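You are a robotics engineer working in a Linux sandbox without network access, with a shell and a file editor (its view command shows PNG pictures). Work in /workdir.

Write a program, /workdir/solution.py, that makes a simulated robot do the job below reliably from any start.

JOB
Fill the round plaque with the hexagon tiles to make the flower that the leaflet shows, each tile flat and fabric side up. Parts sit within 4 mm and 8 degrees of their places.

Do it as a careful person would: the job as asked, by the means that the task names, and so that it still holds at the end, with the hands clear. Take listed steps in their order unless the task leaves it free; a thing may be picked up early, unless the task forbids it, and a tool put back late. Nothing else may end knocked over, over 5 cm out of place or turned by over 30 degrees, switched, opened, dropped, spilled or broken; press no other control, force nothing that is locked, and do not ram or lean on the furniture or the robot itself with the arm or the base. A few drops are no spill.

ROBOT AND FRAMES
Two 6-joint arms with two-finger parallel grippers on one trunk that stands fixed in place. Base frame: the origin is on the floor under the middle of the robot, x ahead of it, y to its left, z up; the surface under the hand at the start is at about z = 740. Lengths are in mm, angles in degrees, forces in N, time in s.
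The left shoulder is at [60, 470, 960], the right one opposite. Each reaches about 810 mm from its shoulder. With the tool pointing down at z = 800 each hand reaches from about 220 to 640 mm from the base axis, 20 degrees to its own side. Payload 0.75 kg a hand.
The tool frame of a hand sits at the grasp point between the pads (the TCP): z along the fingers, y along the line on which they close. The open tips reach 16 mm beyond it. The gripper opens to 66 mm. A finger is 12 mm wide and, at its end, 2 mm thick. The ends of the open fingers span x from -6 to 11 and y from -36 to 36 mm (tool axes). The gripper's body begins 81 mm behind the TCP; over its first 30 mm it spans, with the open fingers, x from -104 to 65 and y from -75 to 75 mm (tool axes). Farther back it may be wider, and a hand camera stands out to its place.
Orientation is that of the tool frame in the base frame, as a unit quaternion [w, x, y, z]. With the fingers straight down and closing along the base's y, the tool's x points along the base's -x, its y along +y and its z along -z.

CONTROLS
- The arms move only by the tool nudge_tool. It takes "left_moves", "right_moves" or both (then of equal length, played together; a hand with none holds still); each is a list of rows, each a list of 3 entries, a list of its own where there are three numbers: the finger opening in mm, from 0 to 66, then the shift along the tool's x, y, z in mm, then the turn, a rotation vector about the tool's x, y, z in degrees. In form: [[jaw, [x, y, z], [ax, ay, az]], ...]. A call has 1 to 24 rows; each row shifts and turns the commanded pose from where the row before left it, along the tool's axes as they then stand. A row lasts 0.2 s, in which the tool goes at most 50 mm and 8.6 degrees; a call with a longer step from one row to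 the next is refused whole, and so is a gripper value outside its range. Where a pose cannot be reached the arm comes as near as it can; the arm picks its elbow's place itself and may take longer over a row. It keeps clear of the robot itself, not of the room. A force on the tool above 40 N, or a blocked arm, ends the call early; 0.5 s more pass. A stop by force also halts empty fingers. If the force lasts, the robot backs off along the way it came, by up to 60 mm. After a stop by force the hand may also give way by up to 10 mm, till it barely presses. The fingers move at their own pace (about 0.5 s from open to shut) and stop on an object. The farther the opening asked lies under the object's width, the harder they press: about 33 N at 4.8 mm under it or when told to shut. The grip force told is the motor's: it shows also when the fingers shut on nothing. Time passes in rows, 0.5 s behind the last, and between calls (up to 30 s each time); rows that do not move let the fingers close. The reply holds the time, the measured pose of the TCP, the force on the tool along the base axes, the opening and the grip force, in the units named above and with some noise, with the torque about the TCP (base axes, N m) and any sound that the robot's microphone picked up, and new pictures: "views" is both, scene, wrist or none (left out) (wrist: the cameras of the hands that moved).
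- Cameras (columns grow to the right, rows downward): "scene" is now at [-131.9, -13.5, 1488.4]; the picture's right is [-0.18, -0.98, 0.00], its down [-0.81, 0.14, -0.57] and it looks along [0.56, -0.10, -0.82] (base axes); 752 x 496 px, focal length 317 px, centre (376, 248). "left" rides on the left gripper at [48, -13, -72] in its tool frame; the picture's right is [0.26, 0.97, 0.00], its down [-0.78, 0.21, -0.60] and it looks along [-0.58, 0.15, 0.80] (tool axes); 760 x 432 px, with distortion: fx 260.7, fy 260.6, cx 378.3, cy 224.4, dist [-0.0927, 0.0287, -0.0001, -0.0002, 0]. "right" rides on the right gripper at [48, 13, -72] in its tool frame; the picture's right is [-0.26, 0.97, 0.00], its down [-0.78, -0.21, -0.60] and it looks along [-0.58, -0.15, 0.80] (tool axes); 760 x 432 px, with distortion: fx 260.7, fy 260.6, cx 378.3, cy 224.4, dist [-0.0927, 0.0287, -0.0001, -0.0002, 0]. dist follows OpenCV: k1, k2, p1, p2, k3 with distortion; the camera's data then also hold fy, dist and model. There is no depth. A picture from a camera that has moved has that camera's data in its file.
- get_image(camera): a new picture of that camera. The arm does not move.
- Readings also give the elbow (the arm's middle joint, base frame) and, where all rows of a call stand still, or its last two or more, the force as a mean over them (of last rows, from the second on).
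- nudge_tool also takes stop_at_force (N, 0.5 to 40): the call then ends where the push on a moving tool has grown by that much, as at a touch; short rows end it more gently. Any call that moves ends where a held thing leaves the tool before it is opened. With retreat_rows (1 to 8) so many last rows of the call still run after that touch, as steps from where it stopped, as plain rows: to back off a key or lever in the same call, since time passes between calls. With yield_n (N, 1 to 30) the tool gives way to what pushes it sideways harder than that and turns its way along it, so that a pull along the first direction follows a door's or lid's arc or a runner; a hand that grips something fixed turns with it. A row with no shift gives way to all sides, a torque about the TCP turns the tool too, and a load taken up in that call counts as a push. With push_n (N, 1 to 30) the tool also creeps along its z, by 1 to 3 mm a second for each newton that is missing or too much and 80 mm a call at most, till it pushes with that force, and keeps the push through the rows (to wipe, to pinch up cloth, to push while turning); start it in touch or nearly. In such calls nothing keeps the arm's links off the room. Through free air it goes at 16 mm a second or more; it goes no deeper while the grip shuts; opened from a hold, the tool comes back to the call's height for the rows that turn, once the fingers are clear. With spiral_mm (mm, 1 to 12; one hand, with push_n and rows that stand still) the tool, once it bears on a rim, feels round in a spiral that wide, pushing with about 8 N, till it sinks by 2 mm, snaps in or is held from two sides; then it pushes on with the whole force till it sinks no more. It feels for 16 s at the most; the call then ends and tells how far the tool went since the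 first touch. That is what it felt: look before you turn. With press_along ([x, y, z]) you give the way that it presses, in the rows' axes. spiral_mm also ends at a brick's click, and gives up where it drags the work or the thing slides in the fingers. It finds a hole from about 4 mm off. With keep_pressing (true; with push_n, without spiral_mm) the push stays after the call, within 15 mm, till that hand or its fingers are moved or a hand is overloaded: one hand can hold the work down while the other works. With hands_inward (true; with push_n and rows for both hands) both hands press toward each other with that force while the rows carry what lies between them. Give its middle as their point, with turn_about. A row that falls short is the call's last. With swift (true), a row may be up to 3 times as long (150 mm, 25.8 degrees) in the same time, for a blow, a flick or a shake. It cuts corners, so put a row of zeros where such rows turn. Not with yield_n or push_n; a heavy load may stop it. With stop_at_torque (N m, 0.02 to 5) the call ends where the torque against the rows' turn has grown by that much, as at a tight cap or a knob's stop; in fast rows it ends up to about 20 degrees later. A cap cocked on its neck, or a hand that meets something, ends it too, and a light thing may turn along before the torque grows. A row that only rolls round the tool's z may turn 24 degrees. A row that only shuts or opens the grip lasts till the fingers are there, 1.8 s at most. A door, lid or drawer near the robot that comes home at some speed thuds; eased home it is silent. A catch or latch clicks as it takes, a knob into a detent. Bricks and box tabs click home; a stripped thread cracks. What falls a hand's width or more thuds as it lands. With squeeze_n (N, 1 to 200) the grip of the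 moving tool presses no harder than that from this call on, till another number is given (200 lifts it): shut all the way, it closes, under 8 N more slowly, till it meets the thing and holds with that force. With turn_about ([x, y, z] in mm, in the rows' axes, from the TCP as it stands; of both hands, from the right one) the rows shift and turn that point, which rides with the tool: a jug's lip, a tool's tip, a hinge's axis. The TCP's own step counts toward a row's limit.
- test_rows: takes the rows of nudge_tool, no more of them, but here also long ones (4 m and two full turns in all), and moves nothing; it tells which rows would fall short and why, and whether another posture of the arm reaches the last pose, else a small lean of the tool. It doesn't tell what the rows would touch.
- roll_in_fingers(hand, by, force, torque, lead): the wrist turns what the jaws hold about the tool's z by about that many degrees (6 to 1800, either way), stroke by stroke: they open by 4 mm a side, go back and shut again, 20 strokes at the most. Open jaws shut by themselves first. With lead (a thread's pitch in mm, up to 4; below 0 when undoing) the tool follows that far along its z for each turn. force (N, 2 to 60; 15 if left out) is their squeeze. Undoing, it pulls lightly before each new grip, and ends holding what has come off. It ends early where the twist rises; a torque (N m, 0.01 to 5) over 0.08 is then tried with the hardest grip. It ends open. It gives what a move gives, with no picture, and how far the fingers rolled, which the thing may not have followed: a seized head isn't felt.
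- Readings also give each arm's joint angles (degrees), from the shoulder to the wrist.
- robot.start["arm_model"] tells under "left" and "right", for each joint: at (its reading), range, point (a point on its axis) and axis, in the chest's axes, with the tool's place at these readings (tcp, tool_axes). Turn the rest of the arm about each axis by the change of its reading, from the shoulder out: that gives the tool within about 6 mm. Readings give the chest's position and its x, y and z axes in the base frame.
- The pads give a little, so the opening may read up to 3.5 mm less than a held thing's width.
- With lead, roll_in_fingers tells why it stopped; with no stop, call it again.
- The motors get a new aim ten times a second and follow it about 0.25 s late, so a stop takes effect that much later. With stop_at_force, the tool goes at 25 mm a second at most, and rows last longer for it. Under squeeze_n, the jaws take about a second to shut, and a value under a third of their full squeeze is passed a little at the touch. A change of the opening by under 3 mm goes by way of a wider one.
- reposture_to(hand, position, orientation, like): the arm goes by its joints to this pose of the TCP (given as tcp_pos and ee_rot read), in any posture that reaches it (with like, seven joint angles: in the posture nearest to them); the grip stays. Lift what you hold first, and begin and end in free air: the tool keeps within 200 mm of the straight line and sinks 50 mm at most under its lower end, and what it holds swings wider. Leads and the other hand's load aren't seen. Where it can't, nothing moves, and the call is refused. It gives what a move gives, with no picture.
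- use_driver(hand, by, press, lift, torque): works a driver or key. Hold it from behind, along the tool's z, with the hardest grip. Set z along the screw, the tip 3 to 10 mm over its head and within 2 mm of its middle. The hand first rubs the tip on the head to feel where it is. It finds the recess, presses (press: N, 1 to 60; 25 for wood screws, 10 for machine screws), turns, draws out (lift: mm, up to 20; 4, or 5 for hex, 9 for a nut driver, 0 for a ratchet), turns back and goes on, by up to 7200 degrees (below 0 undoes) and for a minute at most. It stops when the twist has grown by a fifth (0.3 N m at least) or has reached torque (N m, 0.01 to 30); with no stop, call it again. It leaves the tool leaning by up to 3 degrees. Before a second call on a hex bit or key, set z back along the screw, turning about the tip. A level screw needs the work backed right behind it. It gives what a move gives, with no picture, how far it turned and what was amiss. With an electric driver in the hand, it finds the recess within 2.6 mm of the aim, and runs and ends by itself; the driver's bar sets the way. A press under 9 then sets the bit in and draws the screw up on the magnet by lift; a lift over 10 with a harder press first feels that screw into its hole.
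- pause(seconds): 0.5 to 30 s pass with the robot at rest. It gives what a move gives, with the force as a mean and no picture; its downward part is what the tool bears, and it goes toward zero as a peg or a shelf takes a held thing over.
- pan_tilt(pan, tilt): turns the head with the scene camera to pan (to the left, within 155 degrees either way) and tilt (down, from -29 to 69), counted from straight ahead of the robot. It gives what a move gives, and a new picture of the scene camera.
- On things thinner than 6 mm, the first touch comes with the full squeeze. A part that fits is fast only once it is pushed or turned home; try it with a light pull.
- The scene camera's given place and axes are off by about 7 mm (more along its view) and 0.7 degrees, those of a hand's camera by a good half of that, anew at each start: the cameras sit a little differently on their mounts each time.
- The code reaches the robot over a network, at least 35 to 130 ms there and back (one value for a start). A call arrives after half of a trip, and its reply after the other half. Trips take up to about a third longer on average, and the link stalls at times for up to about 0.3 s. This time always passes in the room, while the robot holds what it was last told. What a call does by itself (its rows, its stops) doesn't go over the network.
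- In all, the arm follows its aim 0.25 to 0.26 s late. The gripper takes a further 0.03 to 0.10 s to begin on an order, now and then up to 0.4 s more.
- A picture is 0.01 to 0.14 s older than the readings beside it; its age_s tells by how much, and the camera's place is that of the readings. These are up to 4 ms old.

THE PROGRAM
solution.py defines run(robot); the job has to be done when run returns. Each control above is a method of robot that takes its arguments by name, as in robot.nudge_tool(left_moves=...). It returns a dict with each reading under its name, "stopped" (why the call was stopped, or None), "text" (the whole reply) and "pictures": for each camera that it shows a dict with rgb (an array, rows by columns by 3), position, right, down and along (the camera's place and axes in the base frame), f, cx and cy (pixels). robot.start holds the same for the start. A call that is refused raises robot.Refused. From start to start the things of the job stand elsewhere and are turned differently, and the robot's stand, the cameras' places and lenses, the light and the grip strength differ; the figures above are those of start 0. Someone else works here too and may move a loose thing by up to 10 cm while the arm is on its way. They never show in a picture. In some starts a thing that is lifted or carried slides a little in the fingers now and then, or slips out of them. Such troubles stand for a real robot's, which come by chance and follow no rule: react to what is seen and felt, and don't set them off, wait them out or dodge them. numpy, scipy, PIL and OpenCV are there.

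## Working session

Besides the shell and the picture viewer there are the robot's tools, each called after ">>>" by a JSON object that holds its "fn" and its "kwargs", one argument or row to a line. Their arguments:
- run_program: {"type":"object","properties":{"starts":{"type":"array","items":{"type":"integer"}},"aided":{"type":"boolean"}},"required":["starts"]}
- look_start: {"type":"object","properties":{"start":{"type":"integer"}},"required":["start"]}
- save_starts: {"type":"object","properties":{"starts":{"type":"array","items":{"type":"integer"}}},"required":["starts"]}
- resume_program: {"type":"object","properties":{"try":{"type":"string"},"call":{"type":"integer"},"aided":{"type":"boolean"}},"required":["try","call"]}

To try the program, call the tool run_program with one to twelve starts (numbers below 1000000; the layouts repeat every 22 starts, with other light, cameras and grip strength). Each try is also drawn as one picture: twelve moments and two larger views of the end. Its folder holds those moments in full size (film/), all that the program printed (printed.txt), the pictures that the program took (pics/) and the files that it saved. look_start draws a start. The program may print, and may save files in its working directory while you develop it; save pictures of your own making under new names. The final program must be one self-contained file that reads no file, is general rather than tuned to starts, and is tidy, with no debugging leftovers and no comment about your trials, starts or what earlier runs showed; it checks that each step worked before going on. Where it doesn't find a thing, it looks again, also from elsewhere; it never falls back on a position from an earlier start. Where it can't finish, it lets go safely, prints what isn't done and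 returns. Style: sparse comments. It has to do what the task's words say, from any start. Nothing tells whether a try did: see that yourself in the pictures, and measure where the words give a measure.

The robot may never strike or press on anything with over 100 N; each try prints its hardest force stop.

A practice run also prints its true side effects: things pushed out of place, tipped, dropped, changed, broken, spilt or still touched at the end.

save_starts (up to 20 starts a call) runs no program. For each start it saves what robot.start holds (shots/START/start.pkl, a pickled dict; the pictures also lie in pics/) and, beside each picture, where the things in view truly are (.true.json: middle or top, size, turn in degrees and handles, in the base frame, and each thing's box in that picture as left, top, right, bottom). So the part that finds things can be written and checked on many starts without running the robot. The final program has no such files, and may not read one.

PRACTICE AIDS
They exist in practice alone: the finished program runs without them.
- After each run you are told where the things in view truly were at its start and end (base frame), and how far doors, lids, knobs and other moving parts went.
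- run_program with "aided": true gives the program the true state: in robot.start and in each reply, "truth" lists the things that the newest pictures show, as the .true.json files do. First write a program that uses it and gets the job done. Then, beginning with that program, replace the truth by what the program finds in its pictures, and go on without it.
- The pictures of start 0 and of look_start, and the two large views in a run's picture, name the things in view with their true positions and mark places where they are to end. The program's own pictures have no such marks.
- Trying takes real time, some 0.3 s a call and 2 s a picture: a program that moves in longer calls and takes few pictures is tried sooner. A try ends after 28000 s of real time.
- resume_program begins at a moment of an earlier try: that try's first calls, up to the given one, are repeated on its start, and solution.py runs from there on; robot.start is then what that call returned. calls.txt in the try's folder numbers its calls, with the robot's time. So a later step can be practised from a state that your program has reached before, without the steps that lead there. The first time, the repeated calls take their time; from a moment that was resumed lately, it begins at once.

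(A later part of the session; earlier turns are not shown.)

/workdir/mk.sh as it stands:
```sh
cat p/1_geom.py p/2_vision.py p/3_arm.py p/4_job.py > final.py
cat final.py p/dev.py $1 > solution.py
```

```bash
cd /workdir && cat p/4_job.py
```

```text
# ---------------------------------------------------------------- what is where

SHUT, EASED, READY = 38.0, 52.0, 58.0
GRIP_DEPTH = 7.5
HAND_BODY = np.array([(x, y, z) for x, width in ((-104, 24), (-75, 24), (-40, 75), (0, 75), (30, 75), (65, 35))
                      for y in np.linspace(-width, width, 5) for z in ((-96, -125) if x < -90 else (-81, -111))])
RIM_CELLS = np.unique([(cell + PITCH * side).round(1) for cell, beyond in zip(CELLS, BEYOND)
                       for side, other in zip(SIDES, beyond) if other is None], axis=0)


def across(points):
    """How far points lie from the middle of a hexagon, measured across its flats."""
    return (points @ SIDES.T).max(-1)


class Table:
    """All that is known of the plaque, the tiles and the room around them."""

    def __init__(self):
        self.plaque = None
        self.laid = {}
        self.loose = []
        self.plan = self.clutter = self.bare = None

    def seat(self, cell):
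        return self.plaque @ self.laid.get(cell, pose(CELLS[cell]))

    def on_plaque(self, tile):
        return apart(tile.frame, self.plaque) < PLAQUE_RADIUS + 10

    def survey(self, view):
        """Take the loose tiles, the clutter and the bare places from a picture of the whole table."""
        plan = self.plan = Plan(view, MAT_Z + HALF + 2)
        bright = plan.rgb.max(-1)
        plain = (abs(plan.tint) < 0.17) & (bright > 0.35 * np.median(bright)) & plan.seen
        known = plan.near(self.plaque[:3, 3], PLAQUE_RADIUS + 28)
        around = cv2.filter2D(np.float32(plain | known), -1, ring_kernel(36, 52, plan.step))
        self.loose = []
        spots = [(strength + around[plan.index(tile.frame[:3, 3])], tile) for strength, tile in plan.spots(0.2)]
        for strength, tile in sorted(spots, key=lambda spot: -spot[0]):
            count = sum(other.colour == tile.colour for other in self.loose)
            if strength > 0.95 and count < len(self.open_cells(tile.colour)) and not self.on_plaque(tile):
                self.loose.append(tile)
                known |= plan.near(tile.frame[:3, 3], 44)
        things = cv2.morphologyEx(np.uint8(~plain & ~known), cv2.MORPH_OPEN, np.ones((5, 5)))
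        things = cv2.morphologyEx(things, cv2.MORPH_CLOSE, np.ones((9, 35)))
        self.clutter = cv2.distanceTransform(1 - things, cv2.DIST_L2, 5) * plan.step
        smooth, disc = cv2.blur(bright, (3, 3)), np.uint8(ring_kernel(0, 42, plan.step) > 0)
        self.bare = (cv2.erode(smooth * plain, disc) > 0.85 * cv2.dilate(smooth, disc)) & (self.clutter > 90)

    def open_cells(self, colour=None):
        return [cell for cell, own in enumerate(CELL_COLOURS) if cell not in self.laid and colour in (None, own)]

    def find_plaque(self, view):
        start = pose((*self.plaque[:2, 3], RIM_Z), about_z(yaw_of(self.plaque)))
        spread = (8, 8, 3, 0.5, 0.5, 4)
        found = fit_plaque(view, start, self.laid, spread, (12, 6, 3, 2))
        if found.share < 0.55:
            middle = Plan(view, RIM_Z, 4.0).plaque()
            for turn in () if middle is None else (0, -10, 10, -20, 20, 30):
                start = pose(middle, about_z(yaw_of(self.plaque) + turn * DEG))
                other = fit_plaque(view, start, self.laid, (20, 20, 3, 0.5, 0.5, 8), (25, 15, 8, 4, 2, 2))
                found = other if other.hits > found.hits else found
        if found.share < 0.4 or found.hits < 25:
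            raise Setback("the plaque is not where it was")
        self.plaque = found.frame

    def check_cell(self, view, cell):
        """Note how the tile lies in this cell. True if it is seen to sit flat on the floor."""
        tile, covered = Tile(CELL_COLOURS[cell], self.seat(cell)), covered_sides(cell, self.laid)
        flat = fit_tile(view, tile, (1.5, 1.5, 0.1, 0.1, 0.1, 3), (6, 3, 2), covered)
        seat = inverse(self.plaque) @ flat.frame
        if flat.share < 0.55 or flat.hits < 12 or length(seat[:3, 3] - CELLS[cell]) > 3.3:
            return False
        self.laid[cell] = seat
        return True

    def notice(self, view, middle, radius):
        """Bring what is known of the loose tiles about a place up to date."""
        plan = Plan(view, RIM_Z, 2.0, middle[:2], (radius + 60,) * 2)
        seen = []
        for _, spot in Plan(view, MAT_Z + HALF + 4, 2.0, middle[:2], (radius + 60,) * 2).spots(0.25):
            if length(spot.frame[:2, 3] - middle[:2]) > radius:
                continue
            if any(CELL_COLOURS[cell] == spot.colour and
                   length(np.cross(self.seat(cell)[:3, 3] + 6 * UP - view.eye, unit(spot.frame[:3, 3] - view.eye))) < 12
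                   for cell in self.laid):
                continue
            found = locate(view, spot, (RIM_Z + 2, RIM_Z + 16) if self.on_plaque(spot) else (MAT_Z + 6,))
            if found.share > 0.5 and found.hits > 20:
                seen.append(Tile(spot.colour, found.frame))

        def gone(tile):
            rgb, clear = view.sample(tile.frame[:3, 3] + np.arange(0, 31, 6)[:, None, None] * SIDES)
            return (any(new.colour == tile.colour and apart(new.frame, tile.frame) < 35 for new in seen)
                    or clear.all() and likeness(chroma(rgb), tile.colour).mean() < 0.05)

        self.loose = [tile for tile in self.loose if not gone(tile)] + seen
        return seen

    def room(self, tool, opening, ignore=None):
        """How far the hand is from everything but the tile ignored; below zero it would touch."""
        fingers = np.vstack([finger_section(opening, back, sign) for back in (0, 4, 8, 13, 19, 26, 35, 48) for sign in (-1, 1)])
        points = carry(tool, np.vstack([fingers, HAND_BODY]))
        body = np.arange(len(points)) >= len(fingers)
        local = carry(inverse(self.plaque), points)
        outside = length(local[:, :2]) - PLAQUE_RADIUS
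        inside = np.where(outside < -12, across(local[:, None] - RIM_CELLS).min(1) - (PITCH - WALL), -np.inf)
        gaps = [np.max([outside, inside, local[:, 2]], 0), np.maximum(outside, local[:, 2] + RECESS),
                np.where(body, points[:, 2] - MAT_Z, np.inf),
                np.where(points[:, 2] < 900, (self.clutter[self.plan.index(points)] - 25) / 4 + 4, np.inf)]
        for frame in [tile.frame for tile in self.loose if tile is not ignore] + [self.seat(cell) for cell in self.laid]:
            if apart(frame, tool) < 200:
                local = carry(inverse(frame), points)
                gaps.append(np.maximum(across(local) - APOTHEM, abs(local[:, 2]) - HALF))
        return (np.min(gaps, 0) - 4 * body).min()

    def entry(self, cell, most):
        """The shift from a cell's middle that leaves most room for a tile to go in."""
        steps = np.linspace(-most, most, 25)
        shifts = np.array([(x, y, 0) for x in steps for y in steps if np.hypot(x, y) <= most])
        crowding = 0.02 * length(shifts)
        for side, other in zip(SIDES, BEYOND[cell]):
            if other is None:
                crowding += np.exp(2 * (shifts @ side - (WALL - APOTHEM)))
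            elif other in self.laid:
                crowding += np.exp(2 * (shifts @ side - (self.laid[other][:3, 3] - CELLS[cell]) @ side + 2 * APOTHEM))
        return shifts[crowding.argmin()]


# ---------------------------------------------------------------- the job

class Job:
    def __init__(self, robot):
        self.robot = robot
        self.arms = [Arm(robot, "left"), Arm(robot, "right")]
        self.table = Table()
        self.scene_shift = np.zeros(3)
        self.pulled = np.zeros(3)
        self.chance = np.random.default_rng(0)

    def use(self, arm):
        for other in self.arms:
            if other is not arm:
                other.park()

    def scene(self):
        self.use(None)
        picture = self.robot.pan_tilt(pan=0, tilt=48)["pictures"]["scene"]
        axes = np.c_[picture["right"], picture["down"], picture["along"]]
        return View(picture, pose(picture["position"] + self.scene_shift, axes), colour_cast(picture["rgb"]))

    def calibrate(self):
        """Find each camera's mount from the fingers, and the joints' offsets from views of the plaque."""
        view = self.scene()
        middle = Plan(view, RIM_Z - 4).plaque()
        if middle is None:
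            raise Setback("no plaque is to be seen")
        sights = []
        for index, arm in enumerate(self.arms):
            self.use(arm)
            mounts, far = [], min(arm.reach(middle), 670)
            for reach, swing, aside, height in ((far - 10, 0, 25, 880), (far - 80, 3, 60, 850),
                                                (far - 80, -3, 20, 850), (far + 10, 0, 20, 825)):
                bearing = arm.bearing(middle) + swing * DEG * arm.inward
                arm.travel(tool_at((*(arm.shoulder + reach * toward(bearing))[:2], height),
                                   bearing + aside * DEG * arm.inward))
                view = arm.look()
                fingers = fit_fingers(view, arm.tool, arm.opening)
                if fingers.share > 0.7:
                    mounts.append(to_twist(inverse(fingers.frame) @ arm.tool))
                    view.hide(finger_bodies(fingers.frame, arm.opening))
                starts = [place for place in (Plan(view, RIM_Z, 4.0).plaque(), middle) if place is not None]
                found = max((fit_plaque(view, pose(place, about_z(turn * DEG)), {}, (30, 30, 20, 6, 6, 8),
                                        (25, 15, 8, 4, 2, 2)) for place in starts for turn in (0, -15, 15)),
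                            key=lambda found: found.hits)
                if found.share > 0.6 and found.hits > 60:
                    sights.append((index, arm.joints, inverse(view.frame) @ found.frame))
            if not mounts or sum(sight[0] == index for sight in sights) < 2:
                raise Setback(f"the {arm.side} camera does not show the plaque and fingers well")
            arm.mount = from_twist(np.median(mounts, axis=0)) @ arm.mount

        def plaque(guess):
            return pose((*guess[:2], RIM_Z), about_z(guess[2] * DEG))

        def misses(guess):
            offsets = guess[3:].reshape(2, 6)
            seen = [self.arms[i].forward(joints + offsets[i] * DEG) @ self.arms[i].mount @ sight for i, joints, sight in sights]
            twists = np.array([to_twist(inverse(plaque(guess)) @ frame) for frame in seen])
            return np.r_[(twists / np.repeat([0.5, 0.2 * DEG], 3)).ravel(), (offsets / [1, 0.6, 0.6, 3, 2, 3]).ravel()]

        guess = least_squares(misses, np.r_[middle[:2], np.zeros(13)], loss="soft_l1", f_scale=3).x
        for arm, offsets in zip(self.arms, guess[3:].reshape(2, 6)):
            arm.offsets = offsets * DEG
        self.table.plaque = plaque(guess)
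        self.scene_shift[:2] += guess[:2] - middle[:2]

    # ------------------------------------------------------------ planning

    def turn_for(self, arm, held, cell, beyond=4.0):
        """How the tile held like this is to be turned for the arm to lay it in the cell, or None."""
        for turn in np.array([60, 120, 0]) * DEG * arm.inward:
            turn += yaw_of(pose(axes=leaning(0, 35 * DEG)) @ held).__truediv__(60 * DEG).round() * 60 * DEG
            tool = self.table.plaque @ pose(CELLS[cell], about_z(turn)) @ inverse(held)
            out = beyond * toward(arm.bearing(tool[:3, 3]))
            if arm.solve(shifted(tool, out), 2) is not None and arm.solve(shifted(tool, 45 * UP), 2) is not None:
                return turn
        return None

    def serves(self, arm, cell, beyond=6.0):
        held = inverse(tool_at((HALF - GRIP_DEPTH) * UP, 0.0, 40))
        return self.turn_for(arm, held, cell, beyond) is not None

    def grasp_for(self, arm, tile, cell):
        """The cheapest grasp of the tile as (cost, tool pose). One fit for laying it in the cell is preferred."""
        place, best = tile.frame[:3, 3], (np.inf, None)
        for turn in range(0, 360, 10):
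            closing = tile.frame[:3, :3] @ toward((turn + 90) * DEG)
            heading = np.arctan2(-closing[0], closing[1])
            aside = wrap(heading - arm.bearing(place)) * arm.inward / DEG
            if not -5 < aside < 120:
                continue
            level = pose(place, np.c_[toward(heading), closing, np.cross(toward(heading), closing)])
            for lean, back, extra in ((35, 0, 0), (40, 0, 0.5), (28, 0, 1.5), (40, 4, 2), (44, 7, 4)):
                cost = {0: 0, 30: 14}.get(turn % 60, 20) + extra + abs(aside - 40) / 30 + 10 * abs(closing[2])
                tool = level @ tool_at((-back * (turn % 60 == 0), 0, HALF - GRIP_DEPTH), 0.0, lean)
                if cost > best[0] or arm.solve(shifted(tool, 70 * UP), 1) is None:
                    continue
                joints = arm.solve(shifted(tool, 2 * toward(heading)), 1)
                if joints is None:
                    continue
                cost += max(18 - joints[4] / DEG, 0) / 3 + 4 * max(3 - self.table.room(tool, READY, tile), 0)
                if turn % 60 == 0 and not (cell is not None and self.fit_to_lay(arm, inverse(tool) @ tile.frame, cell)):
                    cost += 8
                if cost < best[0]:
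                    best = cost, tool
        return best

    def fit_to_lay(self, arm, held, cell):
        square = pose(axes=leaning(0, 36 * DEG)) @ held
        fingertip = carry(inverse(held), FINGERTIP)
        return (tilt_of(square) < 10 * DEG and abs(wrap(yaw_of(square), 60 * DEG)) < 8 * DEG
                and fingertip[2] > -3 and self.turn_for(arm, held, cell) is not None)

    def next_task(self, colour):
        """Share the loose tiles of a colour out among its open cells, and choose a pair."""
        table = self.table
        tiles, cells = [tile for tile in table.loose if tile.colour == colour], table.open_cells(colour)
        if not tiles:
            raise Setback(f"no {colour} tile is to be seen")
        costs = np.array([[min((arm.reach(tile.frame[:3, 3]) + 300 * (arm.reach(tile.frame[:3, 3]) > 690)
                                for arm in self.arms if self.serves(arm, cell)), default=5000)
                           - 1000 * table.on_plaque(tile) for cell in cells] for tile in tiles])
        row, column = min(zip(*linear_sum_assignment(costs)), key=lambda pair: costs[pair])
        return tiles[row], cells[column]

    # ------------------------------------------------------------ handling tiles

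    def hover(self, arm, place, height=830.0):
        """Take a picture from over a place, or from as near as is safe."""
        bearing = arm.bearing(place)
        over = (*(arm.shoulder + min(arm.reach(place) - 15, 660) * toward(bearing))[:2], height)
        tools = [tool_at(over, bearing + aside * DEG * arm.inward) for aside in (35, 25, 50, 15)]
        tools = [tool for tool in tools if arm.solve(tool, 2) is not None]
        if not tools:
            raise Setback(f"the {arm.side} arm cannot reach")
        self.use(arm)
        arm.jaw = OPEN
        arm.travel(max(tools, key=lambda tool: min(self.table.room(tool, OPEN), 3)))
        return arm.look()

    def follow(self, arm, tile):
        """Look at a tile again from nearer by."""
        tilt = 0.5 if tilt_of(tile.frame) < 5 * DEG else 5
        found = fit_tile(arm.look(), tile, (4, 4, 3, tilt, tilt, 6), (8, 4, 2, 2))
        if found.share < 0.45 or found.hits < 12:
            raise Setback(f"the {tile.colour} tile is not where it was")
        tile.frame = found.frame

    def pick(self, arm, tile, cell):
        table, place = self.table, tile.frame[:3, 3]
        seen = [other for other in table.notice(self.hover(arm, place), place, 125) if other.colour == tile.colour]
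        if not seen:
            raise Setback(f"the {tile.colour} tile is not where it was")
        tile = min(seen, key=lambda other: apart(other.frame, tile.frame))
        cost, tool = self.grasp_for(arm, tile, cell)
        if tool is None:
            raise Setback(f"the {tile.colour} tile is out of reach")
        grasp = inverse(tile.frame) @ tool
        arm.travel(shifted(tool, 32 * UP))
        self.follow(arm, tile)
        arm.jaw = min(2 * abs(prism(APOTHEM, HALF) @ grasp[:3, 1]).max() + READY - 2 * APOTHEM, OPEN)
        arm.move(shifted(tile.frame @ grasp, 24 * UP), shifted(tile.frame @ grasp, 2 * UP), stride=8)
        self.follow(arm, tile)
        arm.settle(tile.frame @ grasp, 1.5, 0.8)
        table.loose.remove(tile)
        arm.held = Tile(tile.colour, inverse(arm.tool) @ tile.frame)
        arm.held.frame[1, 3] = 0
        arm.set_jaw(SHUT)
        self.check_grip(arm)
        arm.move(shifted(arm.tool, (TRAVEL_Z - 10 - arm.tool[2, 3]) * UP), stride=15)
        self.check_held(arm)

    def check_grip(self, arm):
        if not SHUT + 2 < arm.opening < 2 * CORNER + 2:
            arm.held = None
            raise Setback("the fingers hold no tile")

    def check_held(self, arm):
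        """Measure how the tile sits in the fingers. Gives the view, with that tile masked."""
        view = arm.look()
        self.check_grip(arm)
        tile = Tile(arm.held.colour, arm.tool @ arm.held.frame)
        found = fit_tile(view, tile, (2, 2, 1.5, 1.5, 1.5, 3), (6, 3, 2))
        if found.share < 0.65:
            starts = [Tile(tile.colour, tile.frame @ from_twist(np.r_[0, 0, 0, pitch * DEG * arm.held.frame[1, :3]]))
                      for pitch in (0, -15, 15)]
            slid = max((fit_tile(view, start, (6, 6, 5, 8, 8, 8), (20, 12, 6, 3, 2)) for start in starts),
                       key=lambda other: other.share)
            found = slid if slid.share > found.share + 0.1 else found
        arm.held.frame = inverse(arm.tool) @ found.frame
        if found.share < 0.4:
            raise Setback("the tile sits askew in the fingers")
        view.clear = view.without([carry(found.frame, prism(APOTHEM + 0.3, HALF))])
        return view

    def set_down(self, arm, taker, cell=None, keep_off=None):
        """Put the held tile on a bare place from which the taker can pick it up well."""
        table, held = self.table, arm.held
        places = table.plan.points[::4, ::4][table.bare[::4, ::4]]
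        cost = 0.2 * length(places - arm.tool[:3, 3]) + 3 * np.maximum(abs(taker.reach(places) - 530) - 80, 0)
        for frame in (table.plaque, table.plaque if keep_off is None else keep_off):
            cost += 50 * np.maximum(PLAQUE_RADIUS + 50 - length(places[:, :2] - frame[:2, 3]), 0)
        for tile in table.loose:
            cost += 50 * np.maximum(80 - length(places[:, :2] - tile.frame[:2, 3]), 0)
        cost += 50 * np.maximum(arm.reach(places) - 670, 0)
        lean = min(range(22, 43, 2), key=lambda lean: tilt_of(pose(axes=leaning(0, lean * DEG)) @ held.frame))
        options = []
        for index in cost.argsort()[:40]:
            for aside in (35, 20, 50, 65):
                tool = tool_at(places[index], arm.bearing(places[index]) + aside * DEG * arm.inward, lean)
                tool = shifted(tool, (TABLE_Z - carry(tool @ held.frame, prism(APOTHEM, HALF))[:, 2].min()) * UP)
                if arm.solve(tool, 6) is not None and arm.solve(shifted(tool, 80 * UP), 6) is not None:
                    tile = Tile(held.colour, pose(places[index], about_z(yaw_of(tool @ held.frame))))
                    awkward = min(self.grasp_for(taker, tile, cell)[0], 40) + 4 * max(3 - table.room(tool, READY), 0)
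                    options.append((cost[index] / 20 + awkward, tool, tile))
            if len(options) > 12:
                break
        if not options:
            raise Setback("there is no bare place for a tile")
        _, tool, tile = min(options, key=lambda option: option[0])
        arm.travel(shifted(tool, 55 * UP))
        table.notice(self.check_held(arm), tile.frame[:3, 3], 80)
        if any(apart(other.frame, tile.frame) < 58 for other in table.loose):
            raise Setback("a tile lies on the place chosen")
        arm.move(shifted(tool, 14 * UP), stride=12)
        arm.move(tool, stride=4)
        self.release(arm, min(arm.opening + 14, OPEN))
        table.loose.append(tile)
        return tile

    def release(self, arm, opening):
        arm.held = None
        arm.set_jaw(opening)
        arm.move(shifted(arm.tool, 35 * UP), stride=12)

    def lay(self, arm, cell):
        table, turn = self.table, self.turn_for(arm, arm.held.frame, cell)
        inner = None not in BEYOND[cell]
        brink = 2 * HALF if any(other in table.laid for other in BEYOND[cell]) else RECESS

        def tool(shift, lift):
            return table.plaque @ pose(CELLS[cell] + shift + lift * UP, about_z(turn)) @ inverse(arm.held.frame)

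        def measure():
            view = self.check_held(arm)
            table.find_plaque(view)
            return view, (inverse(table.plaque) @ arm.tool @ arm.held.frame)[:3, 3] - CELLS[cell]

        arm.travel(tool(0, 40))
        view, _ = measure()
        for other in BEYOND[cell]:
            if other in table.laid:
                table.check_cell(view, other)
        for attempt in range(8):
            if not self.fit_to_lay(arm, arm.held.frame, cell):
                raise Setback("the tile has slid in the fingers")
            low = next((lift for lift in np.arange(0.5, 13, 0.5) if table.room(tool(0, lift), EASED) > 0.7), 13)
            packs = inner or low < RECESS - 3
            entry = table.entry(cell, 3.0 if packs else 1.5) + 0.8 * (attempt > 1) * toward(2.1 * attempt)
            arm.move(tool(entry, brink + 4), stride=6)
            measure()
            arm.settle(tool(entry, brink + 2.5), 0.6, 1.5)
            arm.move(tool(entry, low), stride=3)
            _, off = measure()
            if off[2] < max(low + 2.5, RECESS - 3 if low < RECESS - 3 else 2 * HALF - 5):
                break
        else:
            raise Setback(f"the {arm.held.colour} tile does not go in")
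        if packs and CELLS[cell][:2].any():
            arm.move(tool(unit(CELLS[cell] * [1, 1, 0]) * (2.0 if inner else 1.0), low), stride=1.5)
        elif not packs:
            arm.settle(tool(entry, low), 0.7, 2.0)
        self.release(arm, EASED)
        view = arm.look()
        table.find_plaque(view)
        if not table.check_cell(view, cell):
            raise Setback(f"a {CELL_COLOURS[cell]} tile does not sit flat")

    def deliver(self, tile, cell):
        """Bring a tile to its cell, by way of bare places where one grip or one arm cannot do it."""
        for _ in range(4):
            place = tile.frame[:3, 3]
            nearest = sorted(self.arms, key=lambda arm: arm.reach(place))
            taker = next((arm for arm in nearest if self.serves(arm, cell)), None)
            if taker is None:
                raise Setback("a cell is out of reach")
            arm = taker if taker.reach(place) < 680 else nearest[0]
            self.pick(arm, tile, cell)
            if self.fit_to_lay(arm, arm.held.frame, cell):
                return self.lay(arm, cell)
            tile = self.set_down(arm, taker, cell)
        raise Setback(f"no good grip on the {tile.colour} tile")

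    # ------------------------------------------------------------ the plaque

    def pull_needed(self, beyond):
        """The least pull that brings all open cells within reach with so much to spare: (angle, distance)."""
        table, options = self.table, []
        plaque = table.plaque
        for angle in (180, 150, 210):
            way = plaque[:3, :3] @ toward(angle * DEG)
            if np.argmax(CELLS @ toward(angle * DEG) - length(CELLS) / 2) in table.laid:
                continue
            for distance in range(0, 90, 3):
                if length(self.pulled + distance * way) > 43:
                    break
                table.plaque = shifted(plaque, distance * way)
                short = sum(not any(self.serves(arm, cell, beyond) for arm in self.arms) for cell in table.open_cells())
                options.append((1000 * short + distance + 10 * len(self.crowding(table.plaque)), angle, distance))
                if not short:
                    break
        table.plaque = plaque
        return min(options, default=(0, 0, 0))[1:]

    def crowding(self, plaque):
        return [tile for tile in self.table.loose if apart(tile.frame, plaque) < PLAQUE_RADIUS + 45]

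    def bring_near(self):
        """Slide the plaque a little nearer by its rim if its far cells are beyond the arms."""
        table = self.table
        if all(any(self.serves(arm, cell) for arm in self.arms) for cell in table.open_cells()):
            return
        angle, distance = self.pull_needed(13.0)
        if not distance:
            return
        way = table.plaque[:3, :3] @ toward(angle * DEG) * [1, 1, 0]
        goal = shifted(table.plaque, distance * way)
        for tile in self.crowding(goal):
            arm = min(self.arms, key=lambda arm: arm.reach(tile.frame[:3, 3]))
            self.pick(arm, tile, None)
            self.set_down(arm, arm, keep_off=goal)
        inner = 100.0 if angle == 180 else 2 * PITCH + WALL

        def grip(arm):
            return table.plaque @ tool_at((inner + PLAQUE_RADIUS) / 2 * toward(angle * DEG) - 5.5 * UP,
                                          (angle - 90 * arm.inward) * DEG)

        arms = [arm for arm in self.arms if all(arm.solve(shifted(grip(arm), by), 5) is not None
                                                for by in (0, 50 * UP, (distance + 20) * way))]
        if not arms:
            raise Setback("the plaque is out of reach")
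        arm = max(arms, key=lambda arm: min(table.room(grip(arm), 50), 2) - arm.reach(grip(arm)[:3, 3]) / 1000)
        self.use(arm)
        arm.jaw = PLAQUE_RADIUS - inner + 18
        arm.travel(shifted(grip(arm), 50 * UP))
        table.find_plaque(arm.look())
        before = table.plaque
        arm.move(shifted(grip(arm), 30 * UP), shifted(grip(arm), 2 * UP), stride=8)
        arm.settle(grip(arm), 1.5, 1.0)
        arm.set_jaw(PLAQUE_RADIUS - inner - 8)
        start, lead = arm.tool, 0.0
        for _ in range(3):
            rest = distance - (arm.tool[:3, 3] - start[:3, 3]) @ way
            if rest > 1.5:
                lead = min(lead + rest, distance + 20)
                arm.move(shifted(start, lead * way), stride=4)
        self.release(arm, PLAQUE_RADIUS - inner + 18)
        table.plaque = shifted(before, distance * way)
        table.find_plaque(self.hover(arm, table.plaque[:3, 3], 850))
        self.pulled += table.plaque[:3, 3] - before[:3, 3]

    def inspect(self):
        table = self.table
        for arm in sorted(self.arms, key=lambda arm: arm.parked):
            view = self.hover(arm, table.plaque[:3, 3], 870)
            table.find_plaque(view)
            for cell in range(len(CELLS)):
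                table.check_cell(view, cell)
            table.notice(view, table.plaque[:3, 3], PLAQUE_RADIUS + 30)

    def recover(self):
        for arm in self.arms:
            if arm.held and arm.opening > SHUT + 2:
                self.set_down(arm, arm)
            elif not arm.parked:
                self.release(arm, max(arm.jaw, EASED))
        self.table.survey(self.scene())
        self.inspect()

    def work(self):
        table = self.table
        self.calibrate()
        table.survey(self.scene())
        setbacks, unsure = 0, False
        while table.open_cells() and setbacks < 8:
            try:
                if unsure:
                    self.recover()
                    unsure = False
                    continue
                self.bring_near()
                self.deliver(*self.next_task(CELL_COLOURS[table.open_cells()[0]]))
            except Setback as setback:
                print(f"Looking again: {setback}.")
                setbacks, unsure = setbacks + 1, True
        self.inspect()
        self.use(None)


def run(robot):
    Job(robot).work()
```

```bash
cd /workdir && sh mk.sh && python -c "import solution" && ls runs
```

```text
002_start1
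003_start0
004_start11
004_start2
004_start7
004_start8
005_start0
006_start0
007_start0
008_start0
009_start0
010_start0
```

>>> {"fn": "run_program", "kwargs": {
  "starts": [0]
}}

```text
start 0: the program ran to its end; ended at 888 s after 600 calls; force stops 0; side effects: none; picture: runs/011_start0/film.png
truly, at the start (base frame, mm): hexagon tile middle [531.0, 323.0, 760.0], turned -34.0 degrees; hexagon tile middle [725.0, -437.0, 760.0], turned -144.0 degrees; hexagon tile middle [699.0, 327.0, 760.0], turned -169.0 degrees; hexagon tile middle [762.0, -327.0, 749.0], turned -54.0 degrees; hexagon tile middle [705.0, -229.0, 760.0], turned 77.0 degrees; hexagon tile middle [480.0, -430.0, 760.0], turned 83.0 degrees; hexagon tile middle [689.0, 220.0, 760.0], turned 25.0 degrees; hexagon tile middle [448.0, 309.0, 760.0], turned -41.0 degrees; hexagon tile middle [604.0, 326.0, 760.0], turned 178.0 degrees; hexagon tile middle [372.0, -240.0, 749.0], turned -149.0 degrees; hexagon tile middle [613.0, -325.0, 760.0], turned -50.0 degrees; hexagon tile middle [351.0, 141.0, 749.0], turned 62.0 degrees; hexagon tile middle [357.0, 49.0, 749.0], turned 137.0 degrees; hexagon tile middle [364.0, 338.0, 749.0], turned 65.0 degrees; hexagon tile middle [357.0, 224.0, 749.0], turned -142.0 degrees; hexagon tile middle [654.0, -497.0, 755.0], turned 2.0 degrees
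truly, at the end (base frame, mm): hexagon tile middle [450.0, -16.0, 776.0], turned -31.0 degrees; hexagon tile middle [528.0, 28.0, 776.0], turned -91.0 degrees; hexagon tile middle [449.0, -106.0, 776.0], turned 149.0 degrees; hexagon tile middle [605.0, -108.0, 776.0], turned -31.0 degrees; hexagon tile middle [526.0, -152.0, 776.0], turned 89.0 degrees; hexagon tile middle [606.0, -18.0, 776.0], turned 89.0 degrees; hexagon tile middle [567.0, 5.0, 776.0], turned 30.0 degrees; hexagon tile middle [489.0, 5.0, 776.0], turned -31.0 degrees; hexagon tile middle [449.0, -61.0, 776.0], turned 149.0 degrees; hexagon tile middle [487.0, -129.0, 776.0], turned -151.0 degrees; hexagon tile middle [605.0, -63.0, 776.0], turned -31.0 degrees; hexagon tile middle [566.0, -130.0, 776.0], turned 30.0 degrees; hexagon tile middle [566.0, -39.0, 776.0], turned 89.0 degrees; hexagon tile middle [487.0, -39.0, 776.0], turned 89.0 degrees; hexagon tile middle [526.0, -108.0, 776.0], turned 89.0 degrees; hexagon tile middle [489.0, -83.0, 776.0], turned 29.0 degrees
Looking again: a green tile does not sit flat.
Looking again: a pink tile does not sit flat.
Looking again: a pink tile does not sit flat.
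```

View /workdir/runs/011_start0/film.png

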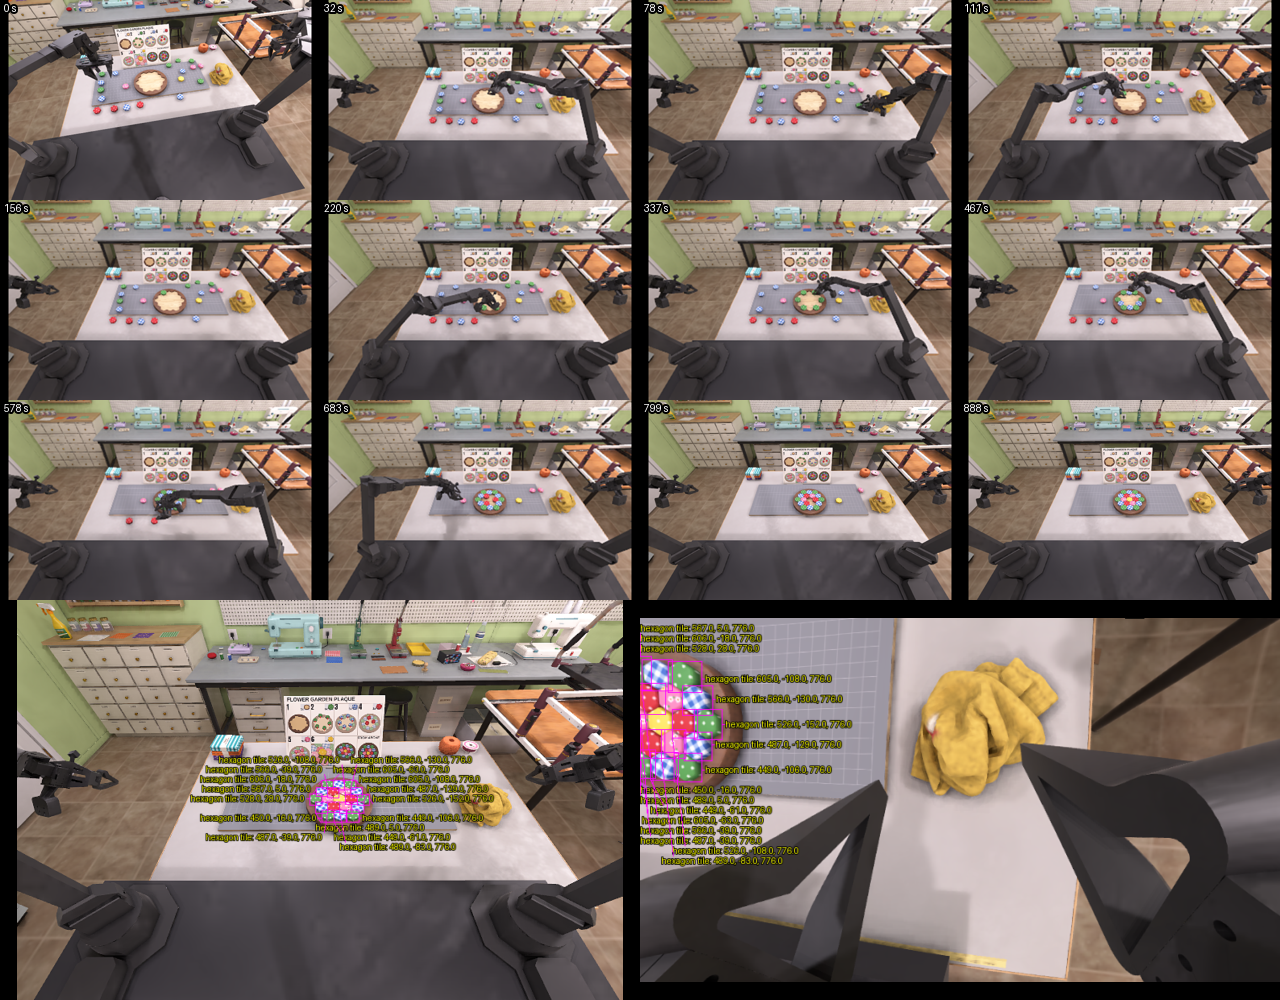

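```bash
cd /workdir && wc runs/011_start0/dbg.txt && grep -E "CAL|SURVEY|PULL|PICK|LAY|LAID|SETDOWN|SETBACK|INSPECT|RECOVER|REFUSED" runs/011_start0/dbg.txt | cut -c1-200
```

```text
  898 11468 61283 runs/011_start0/dbg.txt
21 CAL [544.2 -57.2 775.0] y-0.6 t0.0 [-0.3 0.0 0.2 -0.5 -2.6 -1.8] [1.5 0.2 -0.0 -6.0 0.2 2.8] [1.2 2.8 0.0]
23 SURVEY 19 g[483 -435] g[696 315] g[756 -330] g[705 -234] g[729 -444] y[534 -294] g[531 312] r[351 213] r[354 42] r[360 324] b[447 297] p[534 132] b[612 -330] b[348 132] b[684 210] b[366 -240] b[600
23 PULL (210, 21)
34 PICK right green [483.0 -435.0 762.0] y0.0 t0.0 0
44 LAY right 0 green
56 SETBACK lay a green tile does not sit flat 16 0.35
56 RECOVER
60 SURVEY 19 g[696 315] g[714 -237] g[756 -330] g[729 -444] g[531 312] y[534 -294] r[351 213] r[354 42] r[360 324] b[447 297] p[531 132] b[612 -330] b[348 132] b[684 210] b[366 -240] b[600 315] p[642 
60 INSPECT
66 PICK right green [602.2 -25.4 772.5] y0.6 t0.2 0
76 LAY right 0 green
92 LAID 0 [0.1 0.5 -0.1] y-0.4 t0.0 h34 s0.67
92 PICK left green [531.0 312.0 762.0] y0.0 t0.0 2
103 LAY left 2 green
117 LAID 2 [-0.2 0.3 -0.1] y-0.2 t0.0 h30 s0.62
117 PICK left green [696.0 315.0 762.0] y0.0 t0.0 3
128 LAY left 3 green
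139 LAID 3 [0.3 1.3 -0.1] y0.0 t0.0 h33 s0.69
139 PICK right green [729.0 -444.0 762.0] y0.0 t0.0 1
150 LAY right 1 green
166 LAID 1 [0.7 -0.3 -0.0] y0.1 t0.0 h37 s0.78
166 PICK right green [714.0 -237.0 762.0] y0.0 t0.0 4
177 LAY right 4 green
189 LAID 4 [-0.1 -0.1 -0.1] y-0.4 t0.0 h34 s0.72
189 PICK right green [764.5 -332.1 742.8] y-25.1 t0.1 5
205 SETDOWN right [600.0 -240.0 762.0] y2.6 t0.0
205 PICK right green [600.0 -240.0 762.0] y2.6 t0.0 5
218 LAY right 5 green
229 LAID 5 [-0.2 0.6 -0.1] y-0.2 t0.0 h36 s0.76
229 PICK right blue [366.0 -240.0 762.0] y0.0 t0.0 10
240 LAY right 10 blue
255 LAID 10 [0.6 1.0 -0.0] y1.2 t0.0 h30 s0.63
255 PICK left blue [453.3 303.4 756.2] y-12.2 t0.1 8
266 LAY left 8 blue
278 LAID 8 [0.4 -1.6 -0.0] y-0.0 t0.0 h30 s0.62
278 PICK left blue [606.7 318.6 750.5] y24.8 t0.1 9
288 LAY left 9 blue
299 LAID 9 [0.5 0.5 -0.0] y0.7 t0.0 h30 s0.62
299 PICK right blue [612.0 -330.0 762.0] y0.0 t0.0 6
310 LAY right 6 blue
323 LAID 6 [-0.1 -0.2 -0.0] y1.4 t0.0 h30 s0.63
323 PICK right blue [348.0 132.0 762.0] y0.0 t0.0 11
335 LAY right 11 blue
346 LAID 11 [0.6 1.1 -0.0] y0.3 t0.0 h28 s0.58
346 PICK left blue [694.1 209.9 754.0] y-6.0 t0.0 7
358 LAY left 7 blue
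370 LAID 7 [-0.7 0.7 -0.0] y0.9 t0.0 h20 s0.64
370 PICK left red [369.4 333.7 744.4] y-26.4 t0.2 13
381 LAY left 13 red
394 LAID 13 [-0.8 0.4 -0.0] y-0.0 t0.0 h33 s0.69
394 PICK right red [359.5 41.8 746.9] y-13.1 t0.0 12
406 LAY right 12 red
422 LAID 12 [-1.2 2.2 -0.1] y0.6 t0.0 h36 s0.75
422 PICK left red [361.7 215.4 742.8] y6.9 t0.0 14
440 SETDOWN left [276.0 72.0 762.0] y-6.7 t0.0
440 PICK right red [276.0 72.0 762.0] y-6.7 t0.0 14
452 LAY right 14 red
464 LAID 14 [-1.0 0.4 -0.0] y-0.7 t0.0 h32 s0.68
464 PICK left pink [531.0 132.0 762.0] y0.0 t0.0 15
476 LAY left 15 pink
492 SETBACK lay a pink tile does not sit flat 25 0.52
492 RECOVER
496 SURVEY 4 y[534 -294] p[642 -426] p[651 -501] p[867 -699]
496 INSPECT
502 PICK right pink [642.0 -426.0 762.0] y0.0 t0.0 17
518 SETDOWN right [564.0 -396.0 762.0] y-1.5 t0.0
518 PICK right pink [564.0 -396.0 762.0] y-1.5 t0.0 17
528 LAY right 17 pink
542 SETBACK lay a pink tile does not sit flat 26 0.54
542 RECOVER
546 SURVEY 3 y[534 -294] p[648 -498] p[864 -696]
546 INSPECT
552 PICK right pink [648.0 -498.0 762.0] y0.0 t0.0 16
562 LAY right 16 pink
573 LAID 16 [2.1 1.8 -0.0] y0.6 t0.0 h30 s0.63
573 PICK right yellow [534.0 -294.0 762.0] y0.0 t0.0 18
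583 LAY right 18 yellow
593 LAID 18 [-0.0 0.4 -0.1] y-0.1 t0.0 h33 s0.68
593 INSPECT
```

```bash
cd /workdir && awk '$1>=23 && $1<=92' runs/011_start0/dbg.txt | cut -c1-170 | grep -v "cell [0-9]* False"; cat t1.py | head -50
```

```text
23 SURVEY 19 g[483 -435] g[696 315] g[756 -330] g[705 -234] g[729 -444] y[534 -294] g[531 312] r[351 213] r[354 42] r[360 324] b[447 297] p[534 132] b[612 -330] b[348 132
23 PULL (210, 21)
24      r move 52.3 [439.5 -116.2 819.5] err [0.8 0.7 -0.0] F [0.6, 1.2, 2.3] 33.8
25   plaque [543.8 -57.7 775.3] y-0.5 t0.1 h57 s0.87
26      r move 55.3 [439.2 -116.9 772.0] err [0.6 -0.1 -0.5] F [-3.6, -1.9, 2.4] 33.8
27      r step 56.1 [439.2 -116.9 770.0] err [0.2 -0.8 -0.5] F [0.2, 1.1, 1.7] 33.8
29      r move 59.2 [421.0 -128.0 769.5] err [4.2 -0.7 0.2] F [9.5, 5.9, -3.5] 15.6
30      r move 60.4 [418.3 -129.6 769.5] err [4.2 -0.8 0.3] F [8.7, 4.3, -3.3] 15.6
32      r move 63.0 [421.9 -130.0 804.7] err [1.5 -0.2 1.3] F [-0.1, 0.2, -3.5] 33.7
33      r move 65.4 [514.1 -77.8 850.0] err [-0.5 -0.7 0.6] F [-4.6, -3.2, 0.7] 65.6
34   plaque [527.2 -70.0 775.1] y-0.7 t0.0 h192 s0.95
34 PICK right green [483.0 -435.0 762.0] y0.0 t0.0 0
35      r move 69.6 [468.1 -436.2 830.0] err [-0.4 -0.7 1.6] F [0.9, -0.8, 2.3] 65.6
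36    locate green [478.4 -437.0 755.9] y-7.9 t0.0 h45 s0.86
37      r move 72.7 [478.4 -437.0 789.4] err [-2.9 0.4 -2.2] F [-2.5, 0.1, 1.9] 65.6
38   follow [478.3 -436.0 757.1] y-8.2 t0.2 h43 s0.83
39      r move 75.1 [478.3 -436.0 760.6] err [3.5 -1.7 0.7] F [0.3, -1.3, 0.7] 57.7
40   follow [478.1 -435.9 757.2] y-8.3 t0.3 h41 s0.82
41      r step 76.7 [478.1 -435.9 758.7] err [0.9 -0.5 -0.1] F [1.7, -0.8, 1.7] 57.7
43      r move 80.0 [478.5 -436.2 812.4] err [0.7 -0.4 2.4] F [-0.1, 0.8, -3.0] 42.7
44   held [0.1 0.3 -1.1 -0.3 4.7 -0.2] h32 s0.84 42.7
44 LAY right 0 green
45      r move 84.9 [605.8 -26.2 817.2] err [0.1 -0.2 -0.3] F [-9.0, -5.7, -0.2] 42.7
46   held [0.0 0.2 -1.3 -0.5 4.8 -0.2] h33 s0.87 42.7
46   plaque [526.9 -69.7 775.5] y-0.5 t0.2 h38 s0.94 off [0.4 -0.7 39.3] y0.0 t0.6
47      r move 87.5 [602.8 -27.1 789.8] err [0.0 -1.0 -0.0] F [1.4, 1.6, 1.9] 42.7
48   held [0.0 0.2 -1.1 -0.4 4.7 -0.1] h32 s0.85 42.7
48   plaque [526.9 -69.2 775.5] y-0.4 t0.3 h52 s0.86 off [-2.5 -3.3 12.4] y-0.2 t0.1
49      r step 89.2 [602.8 -26.4 787.6] err [-1.2 -0.3 -0.8] F [-7.8, -6.5, 1.4] 42.7
50      r step 90.0 [602.8 -26.4 787.6] err [-0.3 -0.2 -0.8] F [-4.6, -2.6, 0.5] 42.7
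51      r move 91.5 [602.8 -26.4 777.6] err [-1.5 -0.7 -1.4] F [-3.3, -3.0, 4.2] 42.7
52   held [-0.1 0.0 -0.9 -0.2 4.6 0.1] h31 s0.85 42.7
52   plaque [527.3 -69.3 775.1] y-0.2 t0.5 h56 s0.85 off [-3.9 -2.4 -0.3] y0.3 t0.2
53      r move 93.9 [606.2 -24.1 776.9] err [-2.3 -0.4 -0.7] F [-13.7, -10.0, 4.2] 42.4
55      r move 96.5 [602.3 -22.5 811.3] err [-0.2 -0.5 -0.9] F [1.0, 0.6, -2.8] 51.6
56   plaque [528.6 -68.7 775.1] y-0.7 t0.2 h51 s0.72
56 SETBACK lay a green tile does not sit flat 16 0.35
56 RECOVER
58      r move 99.9 [602.3 -22.8 845.4] err [-0.3 0.1 0.9] F [4.0, 3.3, -4.4] 51.6
59      r move 104.5 [431.0 -636.8 976.6] err [0.6 -1.3 -0.9] F [3.6, -2.8, -2.0] 51.6
60 SURVEY 19 g[696 315] g[714 -237] g[756 -330] g[729 -444] g[531 312] y[534 -294] r[351 213] r[354 42] r[360 324] b[447 297] p[531 132] b[612 -330] b[348 132] b[684 210]
60 INSPECT
62      l move 112.0 [493.2 -27.9 870.0] err [-3.3 0.5 1.0] F [-6.7, 6.1, 0.2] 66.1
63   plaque [529.1 -69.3 775.0] y-1.1 t0.1 h170 s0.86
63    locate green [600.6 -25.3 775.5] y0.3 t0.1 h16 s0.82
64      l move 117.5 [431.0 636.8 976.6] err [-1.2 -0.7 -1.3] F [3.2, 2.9, -0.6] 66.1
65      r move 122.3 [517.7 -79.0 870.0] err [-2.9 -1.9 -5.8] F [-5.3, -3.2, 1.5] 65.6
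66   plaque [528.8 -69.4 774.9] y-1.1 t0.1 h186 s0.89
66    locate green [602.2 -25.4 772.5] y0.6 t0.2 h39 s0.74
66 PICK right green [602.2 -25.4 772.5] y0.6 t0.2 0
67      r move 124.7 [570.4 -51.5 830.0] err [0.0 -1.2 -0.6] F [-7.8, -4.3, 0.5] 65.6
68    locate green [601.3 -25.4 774.1] y0.4 t0.1 h43 s0.84
69      r move 127.2 [601.3 -25.4 807.6] err [-3.0 -1.8 -5.4] F [-5.3, -2.5, 2.0] 65.6
70   follow [600.9 -25.6 774.9] y0.5 t0.2 h45 s0.86
71      r move 129.5 [600.9 -25.6 778.4] err [0.4 -0.8 -0.4] F [-7.1, -3.9, 2.0] 57.3
72   follow [600.9 -25.8 775.0] y0.6 t0.1 h44 s0.85
73      r step 131.1 [600.9 -25.8 776.5] err [0.2 -0.9 -0.2] F [7.4, 3.3, 1.3] 57.3
75      r move 134.2 [600.8 -27.1 812.3] err [-0.9 -0.6 -0.8] F [1.2, 0.7, -2.5] 42.8
76   held [0.8 0.2 -1.2 -0.2 4.5 -0.1] h33 s0.86 42.8
76 LAY right 0 green
77      r move 136.2 [607.3 -26.7 816.9] err [0.9 -1.0 -0.3] F [-9.3, -5.5, 1.1] 42.8
78   held [0.8 0.2 -1.2 -0.2 4.2 -0.1] h33 s0.88 42.8
78   plaque [528.5 -68.9 775.7] y-1.0 t0.2 h40 s0.94 off [1.4 -1.5 38.9] y0.1 t0.1
79      r move 138.8 [604.4 -27.5 789.7] err [-0.5 -0.5 -0.7] F [1.0, 0.8, 2.3] 42.8
80   held [0.8 0.1 -1.1 -0.2 4.2 -0.0] h32 s0.85 42.8
80   plaque [528.6 -68.7 775.7] y-0.9 t0.4 h54 s0.87 off [-3.2 -2.5 11.5] y-0.0 t0.1
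81      r step 140.4 [604.5 -27.2 787.7] err [-0.7 -0.1 -1.5] F [-8.1, -4.7, 1.4] 42.8
82      r step 141.2 [604.5 -27.2 787.7] err [1.0 0.7 1.5] F [10.2, 6.5, -3.1] 42.8
83      r step 142.0 [604.5 -27.2 787.7] err [0.6 -0.2 0.9] F [-6.0, -4.0, 1.9] 42.8
84      r step 142.8 [604.5 -27.2 787.7] err [-2.2 -0.9 -4.0] F [-7.5, -5.1, 1.6] 42.8
85      r step 143.6 [604.5 -27.2 787.7] err [-0.5 -0.5 -3.1] F [4.2, 2.1, -4.4] 42.8
86      r step 144.4 [604.5 -27.2 787.7] err [-0.7 -0.5 -1.6] F [10.9, 6.5, -3.6] 42.8
87      r move 145.8 [604.4 -27.2 777.7] err [-0.5 -0.0 0.4] F [-6.9, -5.0, 1.8] 42.8
88   held [0.7 0.1 -1.0 0.2 4.4 0.0] h32 s0.87 42.8
88   plaque [528.4 -68.8 775.5] y-0.9 t0.4 h57 s0.87 off [-2.8 -1.4 1.1] y0.2 t0.3
89      r move 148.0 [607.7 -25.3 777.5] err [-0.7 -0.2 -0.3] F [-11.3, -8.2, 3.5] 42.8
91      r move 150.5 [606.7 -25.1 812.4] err [0.4 -0.7 1.3] F [2.5, 1.7, -3.1] 51.6
92   plaque [528.3 -69.4 775.4] y-1.2 t0.2 h51 s0.74
92    cell 0 True [0.1 0.5 -0.1] y-0.4 t0.0 h34 s0.67
92 LAID 0 [0.1 0.5 -0.1] y-0.4 t0.0 h34 s0.67
92 PICK left green [531.0 312.0 762.0] y0.0 t0.0 2
from tools import *
import time
exec(open('p/1_geom.py').read()+open('p/2_vision.py').read()); exec(open('src/base.py').read()); exec(open('src/kin.py').read())
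def mount0(side):
    s=1 if side=='right' else -1
    r=unit(np.array([-.2557*s,.9667,0]));a=np.array([-.5767,-.1527*s,.8025]);a=unit(a-r*(a@r))
    return pose([48.4,12.8*s,-72.4],np.c_[r,np.cross(a,r),a])
def draw(im,view,frame,outline,col=(0,255,255)):
    for u in view.project(carry(frame,outline[0])): cv2.circle(im,tuple(np.int32(u.round())),0,col,-1)
if __name__=='__main__':
  ims=[]
  for name in ('004_start2','004_start7','004_start8','004_start11'):
    L=rl(name)
    for side in ('left','right'):
      cast=None
      for i,l in enumerate(L[1:],1):
        p=l[2]['pictures'].get(side)
        if p is None: continue
        w=l[2][side+'_gripper_width']
        if cast is None: cast=colour_cast(p['rgb'])
        if w<40 or abs(l[2][side+'_tcp_pos'][1])>200: continue
        tool=pose(*fk(side,fuse(l[2],side)[0])); v=View(p,tool@mount0(side),cast)
        t0=time.time(); f=fit_fingers(v,tool,w); t1=time.time()
        v.clear=v.without(finger_bodies(f.frame,w,1))
        c=Plan(v,RIM_Z,4).plaque(); t2=time.time()
        g=fit_plaque(v,pose(c),{},(30,30,20,6,6,8),(25,15,8,4,2,2)); t3=time.time()
        print(name[4:],side[0],i,to_twist(inverse(tool)@f.frame)/[1,1,1,DEG,DEG,DEG],round(f.share,2),c[:2],to_twist(g.frame)/[1,1,1,DEG,DEG,DEG],round(g.hits),round(g.share,2))
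        im=p['rgb'].copy(); im[v.clear==0]+=np.uint8([0,0,30]); draw(im,v,g.frame,plaque_outline(carry(inverse(g.frame),v.eye)));draw(im,v,f.frame,finger_outline(carry(inverse(f.frame),v.eye),w)); ims.append(im)
  print(t1-t0,t2-t1,t3-t2)
  save('a',grid(ims[::10],2))
```

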